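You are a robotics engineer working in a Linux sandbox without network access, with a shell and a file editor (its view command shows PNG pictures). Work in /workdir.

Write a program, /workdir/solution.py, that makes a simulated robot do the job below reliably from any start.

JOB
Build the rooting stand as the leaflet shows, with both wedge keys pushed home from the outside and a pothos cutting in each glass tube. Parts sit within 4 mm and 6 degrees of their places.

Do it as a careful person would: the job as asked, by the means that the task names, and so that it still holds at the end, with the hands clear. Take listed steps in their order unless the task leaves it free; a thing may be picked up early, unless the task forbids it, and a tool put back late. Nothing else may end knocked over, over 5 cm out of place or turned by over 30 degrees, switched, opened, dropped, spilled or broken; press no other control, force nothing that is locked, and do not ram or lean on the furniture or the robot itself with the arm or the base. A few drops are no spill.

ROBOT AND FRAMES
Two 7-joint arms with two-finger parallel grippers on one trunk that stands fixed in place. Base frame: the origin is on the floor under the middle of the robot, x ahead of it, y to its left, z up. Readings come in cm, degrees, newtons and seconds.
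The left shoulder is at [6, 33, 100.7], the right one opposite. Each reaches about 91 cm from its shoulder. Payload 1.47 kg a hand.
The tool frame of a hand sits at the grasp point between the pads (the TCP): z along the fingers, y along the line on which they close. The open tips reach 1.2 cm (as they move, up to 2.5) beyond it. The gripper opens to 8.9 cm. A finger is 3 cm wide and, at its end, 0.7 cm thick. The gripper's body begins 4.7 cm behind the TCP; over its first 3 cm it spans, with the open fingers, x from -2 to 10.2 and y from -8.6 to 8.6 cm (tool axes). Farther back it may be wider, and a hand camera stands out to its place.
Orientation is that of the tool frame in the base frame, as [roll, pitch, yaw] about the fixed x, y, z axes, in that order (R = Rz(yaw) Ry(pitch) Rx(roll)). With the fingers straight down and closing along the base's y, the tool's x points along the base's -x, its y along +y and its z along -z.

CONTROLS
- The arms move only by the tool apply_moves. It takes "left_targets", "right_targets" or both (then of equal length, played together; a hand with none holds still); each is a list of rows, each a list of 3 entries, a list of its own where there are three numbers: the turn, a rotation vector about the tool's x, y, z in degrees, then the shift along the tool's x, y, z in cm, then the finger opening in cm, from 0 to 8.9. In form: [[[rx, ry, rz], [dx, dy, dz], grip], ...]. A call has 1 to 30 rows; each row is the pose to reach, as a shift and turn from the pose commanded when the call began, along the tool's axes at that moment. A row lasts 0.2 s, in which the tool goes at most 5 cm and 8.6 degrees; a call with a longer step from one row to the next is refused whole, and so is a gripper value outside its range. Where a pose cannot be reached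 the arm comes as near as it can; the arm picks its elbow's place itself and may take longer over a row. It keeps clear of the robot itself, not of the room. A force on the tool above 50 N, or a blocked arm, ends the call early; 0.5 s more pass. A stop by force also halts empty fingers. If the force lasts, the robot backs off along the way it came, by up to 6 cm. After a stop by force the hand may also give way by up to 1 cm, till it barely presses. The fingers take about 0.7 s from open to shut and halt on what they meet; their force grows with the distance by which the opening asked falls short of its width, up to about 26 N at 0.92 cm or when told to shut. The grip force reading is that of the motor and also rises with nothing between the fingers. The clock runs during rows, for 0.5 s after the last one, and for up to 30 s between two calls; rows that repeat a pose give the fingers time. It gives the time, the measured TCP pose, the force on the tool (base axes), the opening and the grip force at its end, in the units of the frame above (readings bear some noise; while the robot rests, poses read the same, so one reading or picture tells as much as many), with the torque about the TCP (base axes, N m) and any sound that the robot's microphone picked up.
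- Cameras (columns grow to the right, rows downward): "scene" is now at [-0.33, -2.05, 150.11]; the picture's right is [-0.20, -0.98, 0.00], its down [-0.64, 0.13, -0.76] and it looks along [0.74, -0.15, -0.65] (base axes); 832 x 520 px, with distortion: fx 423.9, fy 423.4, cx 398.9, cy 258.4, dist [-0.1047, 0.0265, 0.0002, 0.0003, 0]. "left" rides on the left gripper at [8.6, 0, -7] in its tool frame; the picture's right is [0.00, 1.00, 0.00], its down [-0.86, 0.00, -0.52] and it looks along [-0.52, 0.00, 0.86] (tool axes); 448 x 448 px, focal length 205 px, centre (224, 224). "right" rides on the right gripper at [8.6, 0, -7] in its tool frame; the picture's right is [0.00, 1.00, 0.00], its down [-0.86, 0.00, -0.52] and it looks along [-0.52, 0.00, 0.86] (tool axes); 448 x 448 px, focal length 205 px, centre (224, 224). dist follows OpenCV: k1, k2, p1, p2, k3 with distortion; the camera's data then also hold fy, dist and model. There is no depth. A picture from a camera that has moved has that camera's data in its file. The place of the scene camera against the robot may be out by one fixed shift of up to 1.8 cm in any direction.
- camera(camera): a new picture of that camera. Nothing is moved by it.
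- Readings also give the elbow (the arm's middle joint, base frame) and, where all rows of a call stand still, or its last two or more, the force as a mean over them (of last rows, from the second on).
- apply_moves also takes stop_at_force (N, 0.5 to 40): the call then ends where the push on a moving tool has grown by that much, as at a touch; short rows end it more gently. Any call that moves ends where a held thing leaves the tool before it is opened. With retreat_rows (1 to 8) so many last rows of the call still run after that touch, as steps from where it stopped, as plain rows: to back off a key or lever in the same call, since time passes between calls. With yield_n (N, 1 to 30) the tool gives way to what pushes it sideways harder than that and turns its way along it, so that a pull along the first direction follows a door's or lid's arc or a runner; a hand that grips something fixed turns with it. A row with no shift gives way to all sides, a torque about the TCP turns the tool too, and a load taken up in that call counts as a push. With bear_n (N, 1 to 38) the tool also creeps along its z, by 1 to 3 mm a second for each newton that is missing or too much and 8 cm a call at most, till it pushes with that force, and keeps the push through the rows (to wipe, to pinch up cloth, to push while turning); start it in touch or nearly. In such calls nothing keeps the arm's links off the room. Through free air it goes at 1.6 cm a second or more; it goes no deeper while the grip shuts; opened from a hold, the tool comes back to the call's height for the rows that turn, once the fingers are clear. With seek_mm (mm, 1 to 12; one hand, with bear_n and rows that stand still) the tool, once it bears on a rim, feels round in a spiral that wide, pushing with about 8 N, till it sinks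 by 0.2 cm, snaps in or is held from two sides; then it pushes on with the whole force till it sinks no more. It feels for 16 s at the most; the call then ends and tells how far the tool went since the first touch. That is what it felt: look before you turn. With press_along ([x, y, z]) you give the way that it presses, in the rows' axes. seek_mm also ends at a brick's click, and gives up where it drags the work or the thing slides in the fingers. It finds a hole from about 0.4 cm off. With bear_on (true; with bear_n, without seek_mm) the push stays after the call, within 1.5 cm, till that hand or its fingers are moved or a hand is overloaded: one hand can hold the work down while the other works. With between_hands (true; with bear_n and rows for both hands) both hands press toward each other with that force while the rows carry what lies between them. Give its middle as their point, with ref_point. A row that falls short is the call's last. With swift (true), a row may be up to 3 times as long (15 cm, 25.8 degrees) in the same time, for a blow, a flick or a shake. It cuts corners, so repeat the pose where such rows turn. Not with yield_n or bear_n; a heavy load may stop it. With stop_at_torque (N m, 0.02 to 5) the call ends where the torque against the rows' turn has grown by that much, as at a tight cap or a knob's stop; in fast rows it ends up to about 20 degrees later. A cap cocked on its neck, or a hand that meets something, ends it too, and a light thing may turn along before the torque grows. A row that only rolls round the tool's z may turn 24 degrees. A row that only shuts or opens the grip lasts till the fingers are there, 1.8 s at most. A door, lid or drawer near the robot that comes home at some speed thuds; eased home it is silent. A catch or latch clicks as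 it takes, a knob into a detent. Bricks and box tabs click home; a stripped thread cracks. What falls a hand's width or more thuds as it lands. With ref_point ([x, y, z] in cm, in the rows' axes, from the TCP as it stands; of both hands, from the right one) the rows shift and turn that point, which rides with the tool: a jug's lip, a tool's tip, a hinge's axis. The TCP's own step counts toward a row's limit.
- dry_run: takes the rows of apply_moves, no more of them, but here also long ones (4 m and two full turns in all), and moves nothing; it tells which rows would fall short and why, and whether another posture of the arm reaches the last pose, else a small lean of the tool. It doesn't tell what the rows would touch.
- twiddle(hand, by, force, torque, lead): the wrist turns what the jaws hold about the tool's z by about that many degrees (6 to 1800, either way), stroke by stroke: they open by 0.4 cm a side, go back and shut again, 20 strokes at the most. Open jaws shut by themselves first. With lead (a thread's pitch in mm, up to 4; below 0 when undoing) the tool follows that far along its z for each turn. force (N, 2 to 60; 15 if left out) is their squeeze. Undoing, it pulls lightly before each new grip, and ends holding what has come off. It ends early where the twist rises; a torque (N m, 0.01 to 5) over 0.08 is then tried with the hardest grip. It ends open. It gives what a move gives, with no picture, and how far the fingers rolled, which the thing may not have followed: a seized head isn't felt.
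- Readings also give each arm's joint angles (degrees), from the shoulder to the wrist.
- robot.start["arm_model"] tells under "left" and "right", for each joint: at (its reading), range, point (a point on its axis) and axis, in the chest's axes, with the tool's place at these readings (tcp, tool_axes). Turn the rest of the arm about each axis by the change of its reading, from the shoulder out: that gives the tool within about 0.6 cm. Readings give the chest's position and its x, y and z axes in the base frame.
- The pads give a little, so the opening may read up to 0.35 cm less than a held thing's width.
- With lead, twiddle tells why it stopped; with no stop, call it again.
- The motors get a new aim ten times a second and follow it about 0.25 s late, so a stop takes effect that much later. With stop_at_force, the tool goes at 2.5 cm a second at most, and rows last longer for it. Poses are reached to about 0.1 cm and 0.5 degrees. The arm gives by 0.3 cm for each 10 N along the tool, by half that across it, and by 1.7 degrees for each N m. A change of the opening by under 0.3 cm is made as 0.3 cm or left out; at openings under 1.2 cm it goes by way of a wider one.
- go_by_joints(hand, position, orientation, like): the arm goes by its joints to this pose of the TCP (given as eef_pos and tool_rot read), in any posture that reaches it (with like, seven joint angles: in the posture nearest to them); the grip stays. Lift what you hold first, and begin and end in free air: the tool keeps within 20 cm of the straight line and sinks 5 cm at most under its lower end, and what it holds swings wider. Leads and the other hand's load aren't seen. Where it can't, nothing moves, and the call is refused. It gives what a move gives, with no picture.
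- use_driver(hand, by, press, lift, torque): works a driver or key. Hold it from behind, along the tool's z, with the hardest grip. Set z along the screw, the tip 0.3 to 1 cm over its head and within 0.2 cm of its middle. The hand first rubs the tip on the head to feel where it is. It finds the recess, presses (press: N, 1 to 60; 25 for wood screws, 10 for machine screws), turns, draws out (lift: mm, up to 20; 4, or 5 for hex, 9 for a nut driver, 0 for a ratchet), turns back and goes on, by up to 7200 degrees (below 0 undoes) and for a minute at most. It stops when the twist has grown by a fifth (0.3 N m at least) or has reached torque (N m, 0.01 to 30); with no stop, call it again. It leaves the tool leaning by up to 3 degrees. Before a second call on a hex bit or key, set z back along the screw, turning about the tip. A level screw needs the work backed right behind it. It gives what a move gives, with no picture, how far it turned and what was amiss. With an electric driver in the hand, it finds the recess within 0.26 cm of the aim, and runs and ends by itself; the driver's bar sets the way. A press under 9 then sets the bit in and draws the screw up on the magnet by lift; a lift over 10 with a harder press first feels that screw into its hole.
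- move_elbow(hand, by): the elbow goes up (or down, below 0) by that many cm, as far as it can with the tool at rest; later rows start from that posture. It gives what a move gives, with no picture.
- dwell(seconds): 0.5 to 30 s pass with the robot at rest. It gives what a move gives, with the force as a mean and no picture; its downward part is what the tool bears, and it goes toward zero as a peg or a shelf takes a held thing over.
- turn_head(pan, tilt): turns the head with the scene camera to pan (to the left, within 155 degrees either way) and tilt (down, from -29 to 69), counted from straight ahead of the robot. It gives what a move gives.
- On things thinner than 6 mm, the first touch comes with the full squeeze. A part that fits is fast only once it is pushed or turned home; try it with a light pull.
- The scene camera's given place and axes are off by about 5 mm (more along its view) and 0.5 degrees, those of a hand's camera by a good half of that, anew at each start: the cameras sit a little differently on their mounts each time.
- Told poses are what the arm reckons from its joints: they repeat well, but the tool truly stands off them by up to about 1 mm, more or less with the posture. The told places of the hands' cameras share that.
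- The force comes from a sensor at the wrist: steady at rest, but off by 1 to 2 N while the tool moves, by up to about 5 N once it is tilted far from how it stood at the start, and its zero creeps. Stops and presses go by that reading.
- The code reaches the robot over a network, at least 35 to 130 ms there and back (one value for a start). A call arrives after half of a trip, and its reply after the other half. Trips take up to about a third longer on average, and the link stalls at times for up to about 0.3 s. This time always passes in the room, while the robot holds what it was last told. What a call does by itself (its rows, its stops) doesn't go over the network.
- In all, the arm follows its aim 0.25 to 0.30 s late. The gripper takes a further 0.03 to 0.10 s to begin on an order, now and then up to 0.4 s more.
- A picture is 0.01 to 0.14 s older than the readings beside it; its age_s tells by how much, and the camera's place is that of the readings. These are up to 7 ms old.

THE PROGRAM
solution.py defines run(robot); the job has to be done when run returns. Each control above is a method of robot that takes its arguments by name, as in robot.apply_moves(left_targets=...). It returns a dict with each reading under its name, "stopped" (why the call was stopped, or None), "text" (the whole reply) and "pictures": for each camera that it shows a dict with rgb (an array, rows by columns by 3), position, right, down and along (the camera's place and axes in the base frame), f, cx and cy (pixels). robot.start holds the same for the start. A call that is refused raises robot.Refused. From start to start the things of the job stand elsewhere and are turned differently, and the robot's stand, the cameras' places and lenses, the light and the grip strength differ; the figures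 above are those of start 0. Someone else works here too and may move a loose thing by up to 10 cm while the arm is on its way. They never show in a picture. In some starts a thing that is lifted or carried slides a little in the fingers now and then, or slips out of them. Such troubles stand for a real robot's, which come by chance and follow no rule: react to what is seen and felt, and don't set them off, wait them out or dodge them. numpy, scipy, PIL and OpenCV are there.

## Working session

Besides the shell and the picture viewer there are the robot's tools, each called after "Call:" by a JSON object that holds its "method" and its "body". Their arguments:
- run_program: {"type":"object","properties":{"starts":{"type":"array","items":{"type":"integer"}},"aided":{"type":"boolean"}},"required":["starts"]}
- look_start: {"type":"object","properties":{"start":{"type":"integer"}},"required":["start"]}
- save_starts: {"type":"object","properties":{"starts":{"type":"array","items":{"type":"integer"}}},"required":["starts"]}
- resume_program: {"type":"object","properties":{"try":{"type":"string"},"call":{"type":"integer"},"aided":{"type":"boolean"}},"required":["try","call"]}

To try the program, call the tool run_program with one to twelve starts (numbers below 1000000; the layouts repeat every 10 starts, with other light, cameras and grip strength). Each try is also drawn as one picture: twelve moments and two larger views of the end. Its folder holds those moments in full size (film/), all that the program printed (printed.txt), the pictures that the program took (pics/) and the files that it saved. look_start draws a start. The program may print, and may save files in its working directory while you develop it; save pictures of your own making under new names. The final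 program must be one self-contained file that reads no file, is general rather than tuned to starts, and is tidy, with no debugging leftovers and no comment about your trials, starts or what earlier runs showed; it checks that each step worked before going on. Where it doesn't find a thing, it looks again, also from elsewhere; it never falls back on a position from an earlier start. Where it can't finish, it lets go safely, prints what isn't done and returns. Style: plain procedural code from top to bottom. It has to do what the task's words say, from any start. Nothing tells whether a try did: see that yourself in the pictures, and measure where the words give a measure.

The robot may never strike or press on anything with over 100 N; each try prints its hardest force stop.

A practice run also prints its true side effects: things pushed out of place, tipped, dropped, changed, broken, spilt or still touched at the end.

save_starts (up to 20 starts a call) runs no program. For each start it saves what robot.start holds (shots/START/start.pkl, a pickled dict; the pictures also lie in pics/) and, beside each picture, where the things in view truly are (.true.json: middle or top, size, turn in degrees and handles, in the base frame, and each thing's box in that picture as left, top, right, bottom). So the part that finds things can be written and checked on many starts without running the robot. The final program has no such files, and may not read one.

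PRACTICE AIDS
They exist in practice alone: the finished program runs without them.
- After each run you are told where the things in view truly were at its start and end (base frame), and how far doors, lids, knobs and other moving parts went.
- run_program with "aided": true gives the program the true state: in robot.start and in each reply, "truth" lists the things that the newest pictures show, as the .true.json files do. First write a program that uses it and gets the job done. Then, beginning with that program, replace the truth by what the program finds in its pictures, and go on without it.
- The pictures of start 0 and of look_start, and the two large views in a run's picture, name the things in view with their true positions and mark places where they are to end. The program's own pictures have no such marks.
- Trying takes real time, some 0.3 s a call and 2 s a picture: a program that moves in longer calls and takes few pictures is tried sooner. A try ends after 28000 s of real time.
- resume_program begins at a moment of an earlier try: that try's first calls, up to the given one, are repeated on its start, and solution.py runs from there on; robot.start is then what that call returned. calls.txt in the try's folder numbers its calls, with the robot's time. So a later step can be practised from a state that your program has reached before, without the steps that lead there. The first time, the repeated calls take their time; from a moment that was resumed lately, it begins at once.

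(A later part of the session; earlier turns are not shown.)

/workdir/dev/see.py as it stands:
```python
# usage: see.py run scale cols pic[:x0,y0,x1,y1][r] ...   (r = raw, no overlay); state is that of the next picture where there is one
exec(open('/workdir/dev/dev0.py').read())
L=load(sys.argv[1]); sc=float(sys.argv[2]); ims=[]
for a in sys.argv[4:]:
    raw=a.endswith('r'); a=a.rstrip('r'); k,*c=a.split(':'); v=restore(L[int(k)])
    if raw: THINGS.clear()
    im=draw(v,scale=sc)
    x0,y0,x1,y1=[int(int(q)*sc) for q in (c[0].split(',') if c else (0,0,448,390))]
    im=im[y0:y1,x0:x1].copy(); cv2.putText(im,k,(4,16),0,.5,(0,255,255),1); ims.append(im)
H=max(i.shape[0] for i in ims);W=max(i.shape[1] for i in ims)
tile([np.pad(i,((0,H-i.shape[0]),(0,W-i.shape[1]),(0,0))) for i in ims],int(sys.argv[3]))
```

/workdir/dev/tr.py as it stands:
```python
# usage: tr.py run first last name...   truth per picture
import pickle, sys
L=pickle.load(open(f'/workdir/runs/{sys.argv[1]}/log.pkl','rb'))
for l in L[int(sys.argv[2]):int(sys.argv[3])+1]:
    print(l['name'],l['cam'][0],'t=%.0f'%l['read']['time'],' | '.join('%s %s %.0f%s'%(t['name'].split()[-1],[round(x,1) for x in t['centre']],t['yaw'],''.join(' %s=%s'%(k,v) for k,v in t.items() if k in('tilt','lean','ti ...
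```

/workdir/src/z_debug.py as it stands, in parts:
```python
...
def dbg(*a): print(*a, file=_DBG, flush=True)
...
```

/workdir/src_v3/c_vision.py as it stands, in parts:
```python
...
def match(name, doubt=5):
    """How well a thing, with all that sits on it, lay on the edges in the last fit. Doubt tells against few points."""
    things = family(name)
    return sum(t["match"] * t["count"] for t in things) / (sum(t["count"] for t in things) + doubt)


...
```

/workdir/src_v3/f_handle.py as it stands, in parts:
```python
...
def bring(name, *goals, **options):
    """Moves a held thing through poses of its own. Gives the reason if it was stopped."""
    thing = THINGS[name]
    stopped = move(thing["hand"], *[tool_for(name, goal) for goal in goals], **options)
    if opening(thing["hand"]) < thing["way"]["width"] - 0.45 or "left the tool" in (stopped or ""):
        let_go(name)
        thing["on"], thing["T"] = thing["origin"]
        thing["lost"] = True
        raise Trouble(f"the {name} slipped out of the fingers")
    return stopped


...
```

Call:
{"method": "run_program", "body": {"starts": [80,81,84], "aided": true}}

```text
start 80: the program ran to its end; ended at 193 s after 133 calls; force stops 0; side effects: none; picture: runs/019_start80/film.png
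truly, at the start (base frame, cm): stand base middle [70.0, 6.4, 75.2], turned -91.0 degrees; stepped upright middle [71.5, 32.1, 81.7], turned -85.0 degrees; wedge key middle [60.5, 22.4, 75.2], turned -118.0 degrees; stepped upright middle [72.0, 26.5, 81.7], turned -85.0 degrees; wedge key middle [56.8, 34.0, 75.2], turned 88.0 degrees; wide rail middle [56.8, 4.7, 74.7], turned -92.0 degrees; long rail middle [79.6, 1.4, 74.7], turned -92.0 degrees; glass tube middle [53.9, -14.6, 81.3], turned -95.0 degrees; pothos cutting middle [61.7, -31.2, 82.4], turned -22.0 degrees; glass tube middle [59.3, -15.1, 81.3], turned -95.0 degrees; pothos cutting middle [67.1, -31.3, 82.4], turned 18.0 degrees; glass tube middle [64.7, -15.6, 81.3], turned -95.0 degrees; pothos cutting middle [72.5, -31.5, 82.4], turned -7.0 degrees; glass tube middle [70.1, -16.1, 81.3], turned -95.0 degrees; pothos cutting middle [77.9, -31.7, 82.4], turned 8.0 degrees; brown box right front ear middle [54.9, -61.3, 74.1], turned to -0.0 degrees (shut 90.0, open 0.0)
truly, at the end (base frame, cm): stand base middle [70.0, 6.4, 75.2], turned -91.0 degrees; stepped upright middle [70.2, 17.6, 82.3], turned -91.0 degrees; wedge key middle [60.5, 22.4, 75.2], turned -118.0 degrees; stepped upright middle [69.8, -4.8, 82.3], turned -91.0 degrees; wedge key middle [56.8, 34.0, 75.2], turned 88.0 degrees; wide rail middle [70.0, 6.4, 80.5], turned -91.0 degrees; long rail middle [50.8, 9.7, 74.7], turned -90.0 degrees; glass tube middle [53.9, -14.6, 81.3], turned -95.0 degrees; pothos cutting middle [61.7, -31.2, 82.4], turned -22.0 degrees; glass tube middle [59.3, -15.1, 81.3], turned -95.0 degrees; pothos cutting middle [67.1, -31.3, 82.4], turned 18.0 degrees; glass tube middle [64.7, -15.6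, 81.3], turned -95.0 degrees; pothos cutting middle [72.5, -31.5, 82.4], turned -7.0 degrees; glass tube middle [70.1, -16.1, 81.3], turned -95.0 degrees; pothos cutting middle [77.9, -31.7, 82.4], turned 8.0 degrees; slotted block middle [71.8, 29.3, 74.9], turned -85.0 degrees
truly, parts that move: brown box right front ear turns from 90 (shut) to 0 (open) degrees: -0 at the start, -0 to -0 on the way, -0 at the end

start 81: the program ran to its end; ended at 477 s after 331 calls; force stops 0; side effects: root tube0 broken; root cutting2 is still touched; picture: runs/019_start81/film.png
truly, at the start (base frame, cm): stand base middle [69.9, 2.5, 75.2], turned -93.0 degrees; stepped upright middle [72.9, 36.0, 81.7], turned -86.0 degrees; wedge key middle [65.8, 21.3, 75.2], turned -114.0 degrees; stepped upright middle [73.3, 30.4, 81.7], turned -86.0 degrees; wedge key middle [63.0, 28.8, 75.2], turned 106.0 degrees; wide rail middle [55.1, 8.9, 74.7], turned -86.0 degrees; long rail middle [79.2, 6.4, 74.7], turned -90.0 degrees; glass tube middle [62.2, -18.9, 81.3], turned -85.0 degrees; pothos cutting middle [59.4, -27.4, 82.4], turned -24.0 degrees; glass tube middle [67.6, -18.5, 81.3], turned -85.0 degrees; pothos cutting middle [64.8, -27.8, 82.4], turned 16.0 degrees; glass tube middle [73.0, -18.0, 81.3], turned -85.0 degrees; pothos cutting middle [70.2, -28.1, 82.4], turned -9.0 degrees; glass tube middle [78.4, -17.6, 81.3], turned -85.0 degrees; pothos cutting middle [75.6, -28.5, 82.4], turned 6.0 degrees; brown box right front ear middle [54.9, -61.3, 74.1], turned to -0.0 degrees (shut 90.0, open 0.0)
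truly, at the end (base frame, cm): stand base middle [69.9, 2.5, 75.2], turned -93.0 degrees; stepped upright middle [70.4, 13.6, 82.3], turned -92.0 degrees; wedge key middle [53.5, 4.3, 75.2], turned -106.0 degrees; stepped upright middle [69.4, -8.7, 82.3], turned -93.0 degrees; wedge key middle [65.2, 26.1, 74.6], turned -41.0 degrees; wide rail middle [69.9, 2.4, 80.5], turned -92.0 degrees; long rail middle [69.9, 2.4, 86.2], turned -93.0 degrees; pothos cutting middle [61.2, -6.7, 75.6], turned 169.0 degrees; glass tube middle [69.9, 4.8, 81.5], turned -93.0 degrees; pothos cutting middle [59.1, 2.4, 75.6], turned -135.0 degrees; glass tube middle [79.6, -11.2, 76.6], turned -98.0 degrees; pothos cutting middle [69.7, 0.0, 88.7], turned -8.0 degrees; glass tube middle [69.5, -4.7, 81.6], turned -93.0 degrees; pothos cutting middle [75.6, -28.5, 82.4], turned 6.0 degrees; tube holder middle [70.3, -18.3, 75.5], turned -85.0 degrees; rooting stand leaflet middle [96.7, 4.9, 87.3], turned -90.0 degrees
truly, parts that move: brown box right front ear turns from 90 (shut) to 0 (open) degrees: -0 at the start, -0 to -0 on the way, -0 at the end

start 84: the program ran to its end; ended at 540 s after 379 calls; force stops 0; side effects: none; picture: runs/019_start84/film.png
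truly, at the start (base frame, cm): stand base middle [70.2, 3.8, 75.2], turned -99.0 degrees; stepped upright middle [72.1, 34.4, 81.7], turned -95.0 degrees; wedge key middle [57.1, 27.6, 75.2], turned -118.0 degrees; stepped upright middle [71.5, 28.8, 81.7], turned -95.0 degrees; wedge key middle [53.0, 25.8, 75.2], turned 95.0 degrees; wide rail middle [58.1, 6.6, 74.7], turned -86.0 degrees; long rail middle [81.9, -2.3, 74.7], turned -90.0 degrees; glass tube middle [56.8, -19.3, 81.3], turned -84.0 degrees; pothos cutting middle [53.4, -29.5, 82.4], turned -19.0 degrees; glass tube middle [62.2, -18.7, 81.3], turned -84.0 degrees; pothos cutting middle [58.8, -29.5, 82.4], turned 21.0 degrees; glass tube middle [67.6, -18.2, 81.3], turned -84.0 degrees; pothos cutting middle [64.2, -29.4, 82.4], turned -4.0 degrees; glass tube middle [72.9, -17.6, 81.3], turned -84.0 degrees; pothos cutting middle [69.6, -29.3, 82.4], turned 11.0 degrees; brown box right front ear middle [54.9, -61.3, 74.1], turned to -0.0 degrees (shut 90.0, open 0.0)
truly, at the end (base frame, cm): stand base middle [70.2, 3.8, 75.2], turned -99.0 degrees; stepped upright middle [72.0, 14.9, 82.3], turned -99.0 degrees; wedge key middle [56.1, 24.8, 75.2], turned -117.0 degrees; stepped upright middle [68.5, -7.2, 82.3], turned -99.0 degrees; wedge key middle [71.2, 21.6, 74.6], turned -99.0 degrees; wide rail middle [70.2, 3.8, 80.5], turned -99.0 degrees; long rail middle [70.2, 3.8, 86.2], turned -99.0 degrees; glass tube middle [56.8, -19.3, 81.3], turned -84.0 degrees; glass tube middle [70.6, 6.2, 81.5], turned -99.0 degrees; pothos cutting middle [61.3, -29.5, 82.4], turned 15.0 degrees; glass tube middle [67.5, -18.2, 81.3], turned -84.0 degrees; pothos cutting middle [66.6, -29.5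, 82.4], turned -5.0 degrees; glass tube middle [69.1, -3.3, 81.5], turned -99.0 degrees; pothos cutting middle [71.9, -29.4, 82.4], turned 10.0 degrees; cutting holder middle [63.8, -29.5, 77.7], turned -89.0 degrees; tube holder middle [64.9, -18.5, 75.5], turned -84.0 degrees
truly, parts that move: brown box right front ear turns from 90 (shut) to 0 (open) degrees: -0 at the start, -0 to -0 on the way, -0 at the end
```

```bash
cd /workdir && tail -12 runs/019_start80/dbg.txt | cut -c1-220; grep -E "FORCED|DATA|TROUBLE" runs/019_start8[14]/dbg.txt | cut -d: -f2 | tr '\n' ';' | sed 's/slipped out of the fingers/slip/g'; echo; tail -3 runs/019_start81/dbg.txt | cut -c1-200;  tail -3 runs/019_start84/dbg.txt | cut -c1-200
```

```text
#122  183.8 travel l [54.36 28.01 98.75] e [-0.00 0.00 0.02] [0.2 -0.0 0.0] F [0.2 -0.2 -0.5] [0.02 -0.04 0.02] w 3.4 [6 -15 1 142 -8 23 13] elb 130  
#123  185.0 grip l 8.9 -> 8.87 0.1 [0.2 -0.2 -0.3] 
#124  185.8 move l [54.36 28.01 96.58] e [-0.03 0.04 0.00] [0.2 0.0 0.1] F [0.4 -0.1 0.0] [0.01 0.03 0.01] w 8.87  elb 130  
#125  185.8 pic left 035
#126  186.8 move l [54.36 28.01 98.75] e [-0.06 0.04 0.04] [0.2 -0.0 0.0] F [0.2 0.0 -0.2] [-0.01 -0.02 0.01] w 8.87  elb 130  
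#127  188.3 travel l [59.49 6.95 98.75] e [0.03 -0.01 -0.08] [0.2 0.3 -0.0] F [-0.2 0.5 0.1] [-0.07 -0.04 -0.03] w 8.87 [27 6 -0 119 -14 26 23] elb 129  
#128  189.1 move l [59.49 6.95 97.58] e [0.02 0.05 0.07] [-0.0 -0.1 0.0] F [0.2 -0.3 0.1] [0.03 0.00 0.02] w 8.87  elb 129  
#129  189.1 pic left 036
#130  190.0 move l [59.49 6.95 98.75] e [0.03 -0.05 0.06] [-0.0 -0.1 0.0] F [0.3 0.1 0.0] [-0.02 0.01 -0.01] w 8.87  elb 129  
#131  191.9 travel l [65.02 23.92 98.75] e [0.00 0.06 0.02] [-0.1 -0.2 -0.1] F [0.6 0.4 -0.6] [-0.02 0.02 0.02] w 8.87 [17 11 -2 109 -33 45 71] elb 128  
#132  192.9 move l [65.02 23.92 95.58] e [-0.01 0.02 0.00] [0.2 -0.1 -0.0] F [0.0 -0.1 0.3] [0.01 -0.01 0.02] w 8.87  elb 128  
#133  192.9 pic left 037
FORCED DROP key 1 14 18;TROUBLE the key 1 slip;DATA key 1 43 [56.04 2.23 77.77];FORCED DROP key 2 7 15;TROUBLE the key 2 slip;DATA key 2 49 [67.36 22.68 89.10];FORCED DROP tube 1 9 22;TROUBLE the tube 1 slip;DATA tube 1 55 [65.91 -5.70 90.11];FORCED DROP tube 3 11 19;TROUBLE the tube 3 slip;DATA tube 3 66 [70.39 -3.78 92.13];FORCED DROP cutting 1 11 26;TROUBLE the cutting 1 slip;DATA cutting 1 77 [64.85 -8.97 97.15];FORCED DROP cutting 2 20 23;TROUBLE the cutting 2 slip;DATA cutting 2 83 [69.73 3.40 97.18];TROUBLE the cutting 3 does not come to rest in its seat;TROUBLE the cutting 4 cannot be reached;FORCED DROP key 1 2 14;TROUBLE the key 1 slip;DATA key 1 41 [56.68 17.73 77.78];FORCED DROP key 2 9 19;TROUBLE the key 2 slip;DATA key 2 47 [63.75 22.38 88.98];FORCED DROP tube 1 2 24;TROUBLE the tube 1 slip;DATA tube 1 53 [56.80 -19.30 88.96];FORCED DROP tube 3 0 20;TROUBLE the tube 3 slip;DATA tube 3 64 [67.55 -18.14 86.10];FORCED DROP cutting 1 25 29;TROUBLE the cutting 1 slip;DATA cutting 1 75 [71.43 10.91 95.10];FORCED DROP cutting 2 2 25;TROUBLE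 the cutting 2 slip;DATA cutting 2 81 [59.44 -27.67 97.16];TROUBLE the fingers could not be brought to the cutting 3;TROUBLE the fingers could not be brought to the cutting 4;
      end cutting 3 [0.02 0.03 -0.86] [-0.26 0.04 -0.26]
TROUBLE the cutting 3 does not come to rest in its seat
TROUBLE the cutting 4 cannot be reached
#378  539.2 move r [69.75 -29.45 83.86] e [-5.51 0.03 2.64] [-0.0 0.1 -0.2] F [-0.2 0.1 -0.2] [0.03 -0.04 0.01] w 4.0 [6 32 0 139 6 -56 -1] elb 122 stopped in row 2 (right hand): the force on the tool
#379  540.0 move r [63.41 -29.53 86.82] e [-0.01 -0.08 -0.07] [-0.0 -0.0 0.2] F [-0.1 0.0 0.0] [0.05 -0.04 0.04] w 4.0  elb 123  
TROUBLE the fingers could not be brought to the cutting 4
```

```bash
cd /workdir && grep -B8 "left the tool" runs/019_start80/dbg.txt | cut -c1-200; grep -B8 "left the tool" runs/018_start77/dbg.txt | cut -c1-200;  python3 dev/see.py 019_start81 1.15 3 44r 50r 56r 68r 78r 85r
```

```text
#112  168.5 travel l [45.11 9.72 98.75] e [-0.03 -0.02 0.00] [-0.2 -0.2 -0.2] F [0.2 0.1 -0.1] [-0.01 0.00 -0.03] w 3.37 [25 -22 10 149 -57 25 83] elb 129  
#113  170.7 move l [45.11 9.72 82.05] e [0.03 -0.04 0.00] [-0.1 0.0 -0.2] F [0.4 -0.3 0.2] [0.02 0.04 0.04] w 3.37  elb 129  
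#114  170.7 pic left 033
   there? long rail 0.95 0.97 290 1 [0.02 0.01 0.06] -0.07
#115  174.2 move l [50.08 9.71 77.09] e [0.03 0.09 0.03] [-0.0 0.1 -0.1] F [0.0 -0.3 0.1] [0.01 0.00 0.02] w 3.37  elb 126  
#116  174.2 pic left 034
   there? long rail 0.94 0.94 176 1 [0.   0.03 0.06] 0.10
#117  175.6 grip l 0.0 -> 1.93 27.6 [0.6 -0.8 3.5] 
#118  176.9 move l [50.16 9.69 79.83] e [-0.01 0.01 0.05] [0.1 0.1 -0.0] F [0.3 -0.2 0.0] [0.00 0.01 0.02] w 0.0 [15 15 17 136 -117 27 139] elb 127 stopped in row 3 (left hand): the held thing left th
#115  172.9 move l [50.85 9.73 77.16] e [0.06 0.07 -0.05] [-0.1 0.0 0.1] F [2.3 -0.4 -1.9] [0.07 0.03 0.06] w 3.36  elb 126  
#116  172.9 pic left 034
   there? long rail 0.94 0.94 188 1 [ 0.02 -0.    0.03] 0.04
#117  174.2 grip l 0.0 -> 1.92 26.9 [3.0 -0.2 0.6] 
#118  175.4 move l [50.89 9.70 79.78] e [0.03 0.04 0.02] [0.1 0.3 0.1] F [2.3 0.1 -2.9] [0.01 0.02 0.00] w 1.92  elb 127  
#119  175.4 pic left 035
   held long rail [0.96 0.90 0.88 0.28 0.26 0.28 0.20 0.24] 196 [0.00 0.05 -0.19] [0.02 -0.12 0.02]
   across left [-0.00 0.00 -0.00]
#120  178.6 move l [62.98 7.69 94.12] e [-3.40 0.57 -0.06] [0.2 0.2 0.7] F [2.0 0.1 -2.3] [0.01 -0.05 0.01] w 0.0 [12 9 13 124 -75 18 90] elb 128 stopped in row 14 (left hand): the held thing left the
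```

View /workdir/view/m.png

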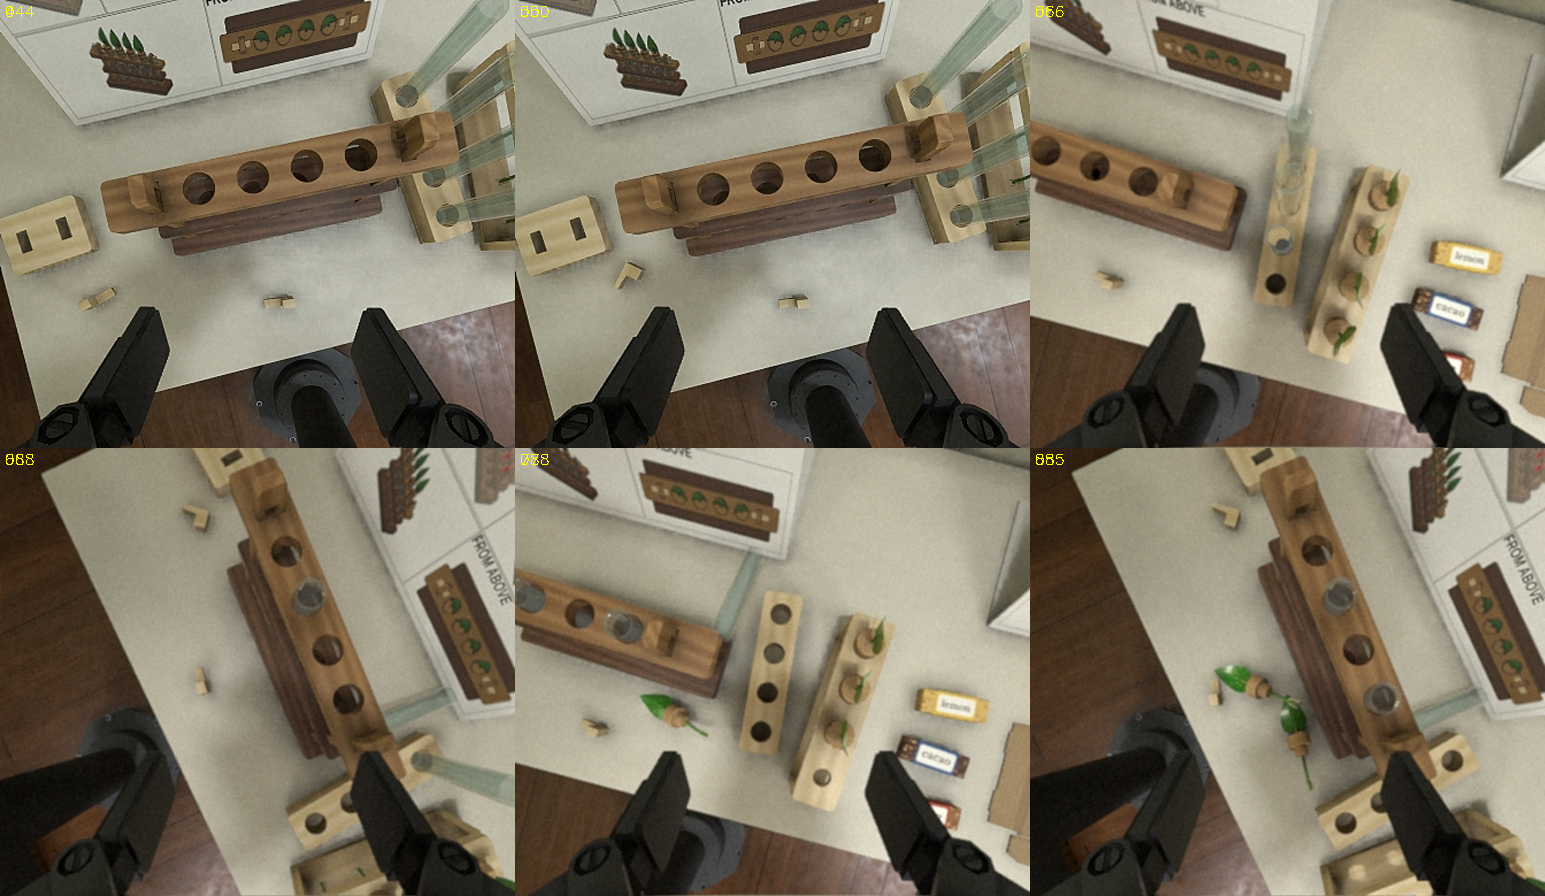

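```bash
cd /workdir && cat > dev/slides.py <<'E'
import sys,re,glob
for r in [f for p in sys.argv[1:] for f in sorted(glob.glob(f'/workdir/runs/{p}*'))]:
    out=[]; forced=False
    try: lines=open(r+'/dbg.txt').read().split('\n')
    except Exception: continue
    for l in lines:
        m=re.match(r'\s+held ([a-z ]+\d?) \[.*?\] \d+ \[(.*?)\] \[(.*?)\]',l)
        if m:
            v=[float(x) for x in m.group(2).split()]; w=[float(x) for x in m.group(3).split()]
            if sum(x*x for x in v)**.5>.3 or max(map(abs,w))>3.5: out.append('%s%s%s'%(m.group(1),v,[round(x) for x in w]))
        if 'FORCED' in l: forced=True
        if 'slipped' in l:
            if not forced: out.append('OUT:'+l[12:-27])
            forced=False
    if out: print(r[-11:],' '.join(out)[:300])
E
python3 dev/slides.py 018 019; grep -h -A2 -E "grip l 0.0 -> 1.9" runs/018_*/dbg.txt runs/017_start6[268]/dbg.txt | grep -E "grip l 0.0" | awk '{printf "%s %s %s | ",$7,$8,$11}' | cut -c1-900; echo;  grep -h "held .* rail" runs/018_*/dbg.txt | sed -E 's/.*held (.).* rail.*\] [0-9]+ \[[-0-9.]+ [-0-9.]+ ([-0-9.]+)\] \[([-0-9.]+).*/\1\2,\3/' | tr '\n' ' '
```

```text
018_start70 wide rail[0.01, 0.0, -0.31][0, 0, 0]
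018_start73 long rail[0.02, 0.13, -0.27][0, 0, 0] long rail[-0.0, 0.1, -0.29][0, 0, 0] long rail[-0.01, 0.02, -0.46][0, 0, 0]
018_start76 cutting 4[0.11, -0.06, -0.3][0, 2, 0]
018_start77 OUT:long rail
018_start79 long rail[-0.01, 0.01, -0.33][0, 0, 0]
019_start80 OUT:long rail
019_start81 long rail[0.01, 0.01, -0.36][0, 0, 0] long rail[-0.0, 0.03, -0.32][0, 0, 0]
019_start84 long rail[0.01, 0.15, -0.31][0, 0, 0] wide rail[-0.01, 0.11, -0.29][0, 0, 0]
1.91 27.9 3.0] | 1.91 28.3 4.8] | 1.91 28.2 5.2] | 1.92 28.0 2.5] | 1.92 27.4 2.8] | 1.92 27.6 3.2] | 1.92 27.9 5.7] | 1.92 27.9 3.3] | 1.92 27.5 4.7] | 1.92 27.6 4.7] | 1.92 25.9 4.3] | 1.92 25.3 5.9] | 1.92 26.2 6.1] | 1.93 28.3 2.6] | 1.93 28.0 3.0] | 1.93 27.9 3.2] | 1.92 26.8 1.4] | 1.92 26.8 2.1] | 1.92 26.9 0.6] | 1.92 26.8 1.2] | 1.91 25.3 3.0] | 1.91 24.6 3.6] | 1.91 25.3 3.8] | 1.93 20.2 3.2] | 1.93 19.9 4.9] | 1.93 19.7 5.8] | 1.93 26.2 2.9] | 1.93 25.6 3.4] | 1.93 25.9 3.7] | 1.92 28.6 2.5] | 1.93 20.1 2.5] | 1.93 20.2 4.1] | 1.93 19.9 3.7] | 

l-0.24,-0.00 l0.00,0.02 w-0.31,0.02 w-0.00,0.04 l-0.25,0.04 l0.00,0.00 l-0.20,0.02 l0.00,0.02 w-0.27,0.05 w-0.00,0.02 l-0.22,0.01 l0.01,0.01 w-0.28,0.05 w0.00,0.04 l-0.27,0.02 l0.00,0.02 w-0.24,0.03 w-0.00,0.01 l-0.29,0.01 l-0.46,0.03 l-0.24,0.00 l-0.00,0.01 w-0.25,0.01 w-0.01,0.02 l-0.24,0.02 l-0.00,-0.01 l-0.22,0.02 l0.00,0.03 w-0.19,0.02 w-0.00,0.02 l-0.16,0.02 l0.00,0.00 l-0.26,0.02 l0.01,0.04 w-0.22,0.03 w-0.00,0.03 l-0.19,0.02 l-0.18,0.00 l0.01,0.03 l-0.18,0.01 l-0.00,0.03 w-0.23,0.03 w0.00,0.03 l-0.18,0.01 l0.00,0.02 l-0.25,0.03 l0.00,0.03 w-0.21,0.06 w-0.00,0.03 l-0.33,0.04 l0.00,0.03 
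```

```bash
cd /workdir && python3 dev/see.py 019_start81 4 3 85:130,170,270,310r 78:80,170,220,310r 77:0,130,140,270r; python3 dev/tr.py 019_start81 85 85 cutting tube key | tr '|' '\n' | cut -c1-70
```

```text
085 r t=447 key [53.5, 4.3, 75.2] -106 tilt=0 
 key [65.2, 26.1, 74.6] -41 tilt=90 
 tube [-63.8, 542.7, -5999.8] 106 tilt=88 
 cutting [61.2, -6.7, 75.6] 169 tilt=116 
 tube [69.9, 4.8, 81.5] -93 tilt=0 
 cutting [59.1, 2.4, 75.6] -135 tilt=113 
 tube [79.6, -11.2, 76.6] -98 tilt=101 
 cutting [70.2, -28.1, 82.4] -9 tilt=0 
 tube [69.5, -4.7, 81.6] -93 tilt=0 
 cutting [75.6, -28.5, 82.4] 6 tilt=0 
 holder [70.3, -18.3, 75.5] -85 tilt=0
```

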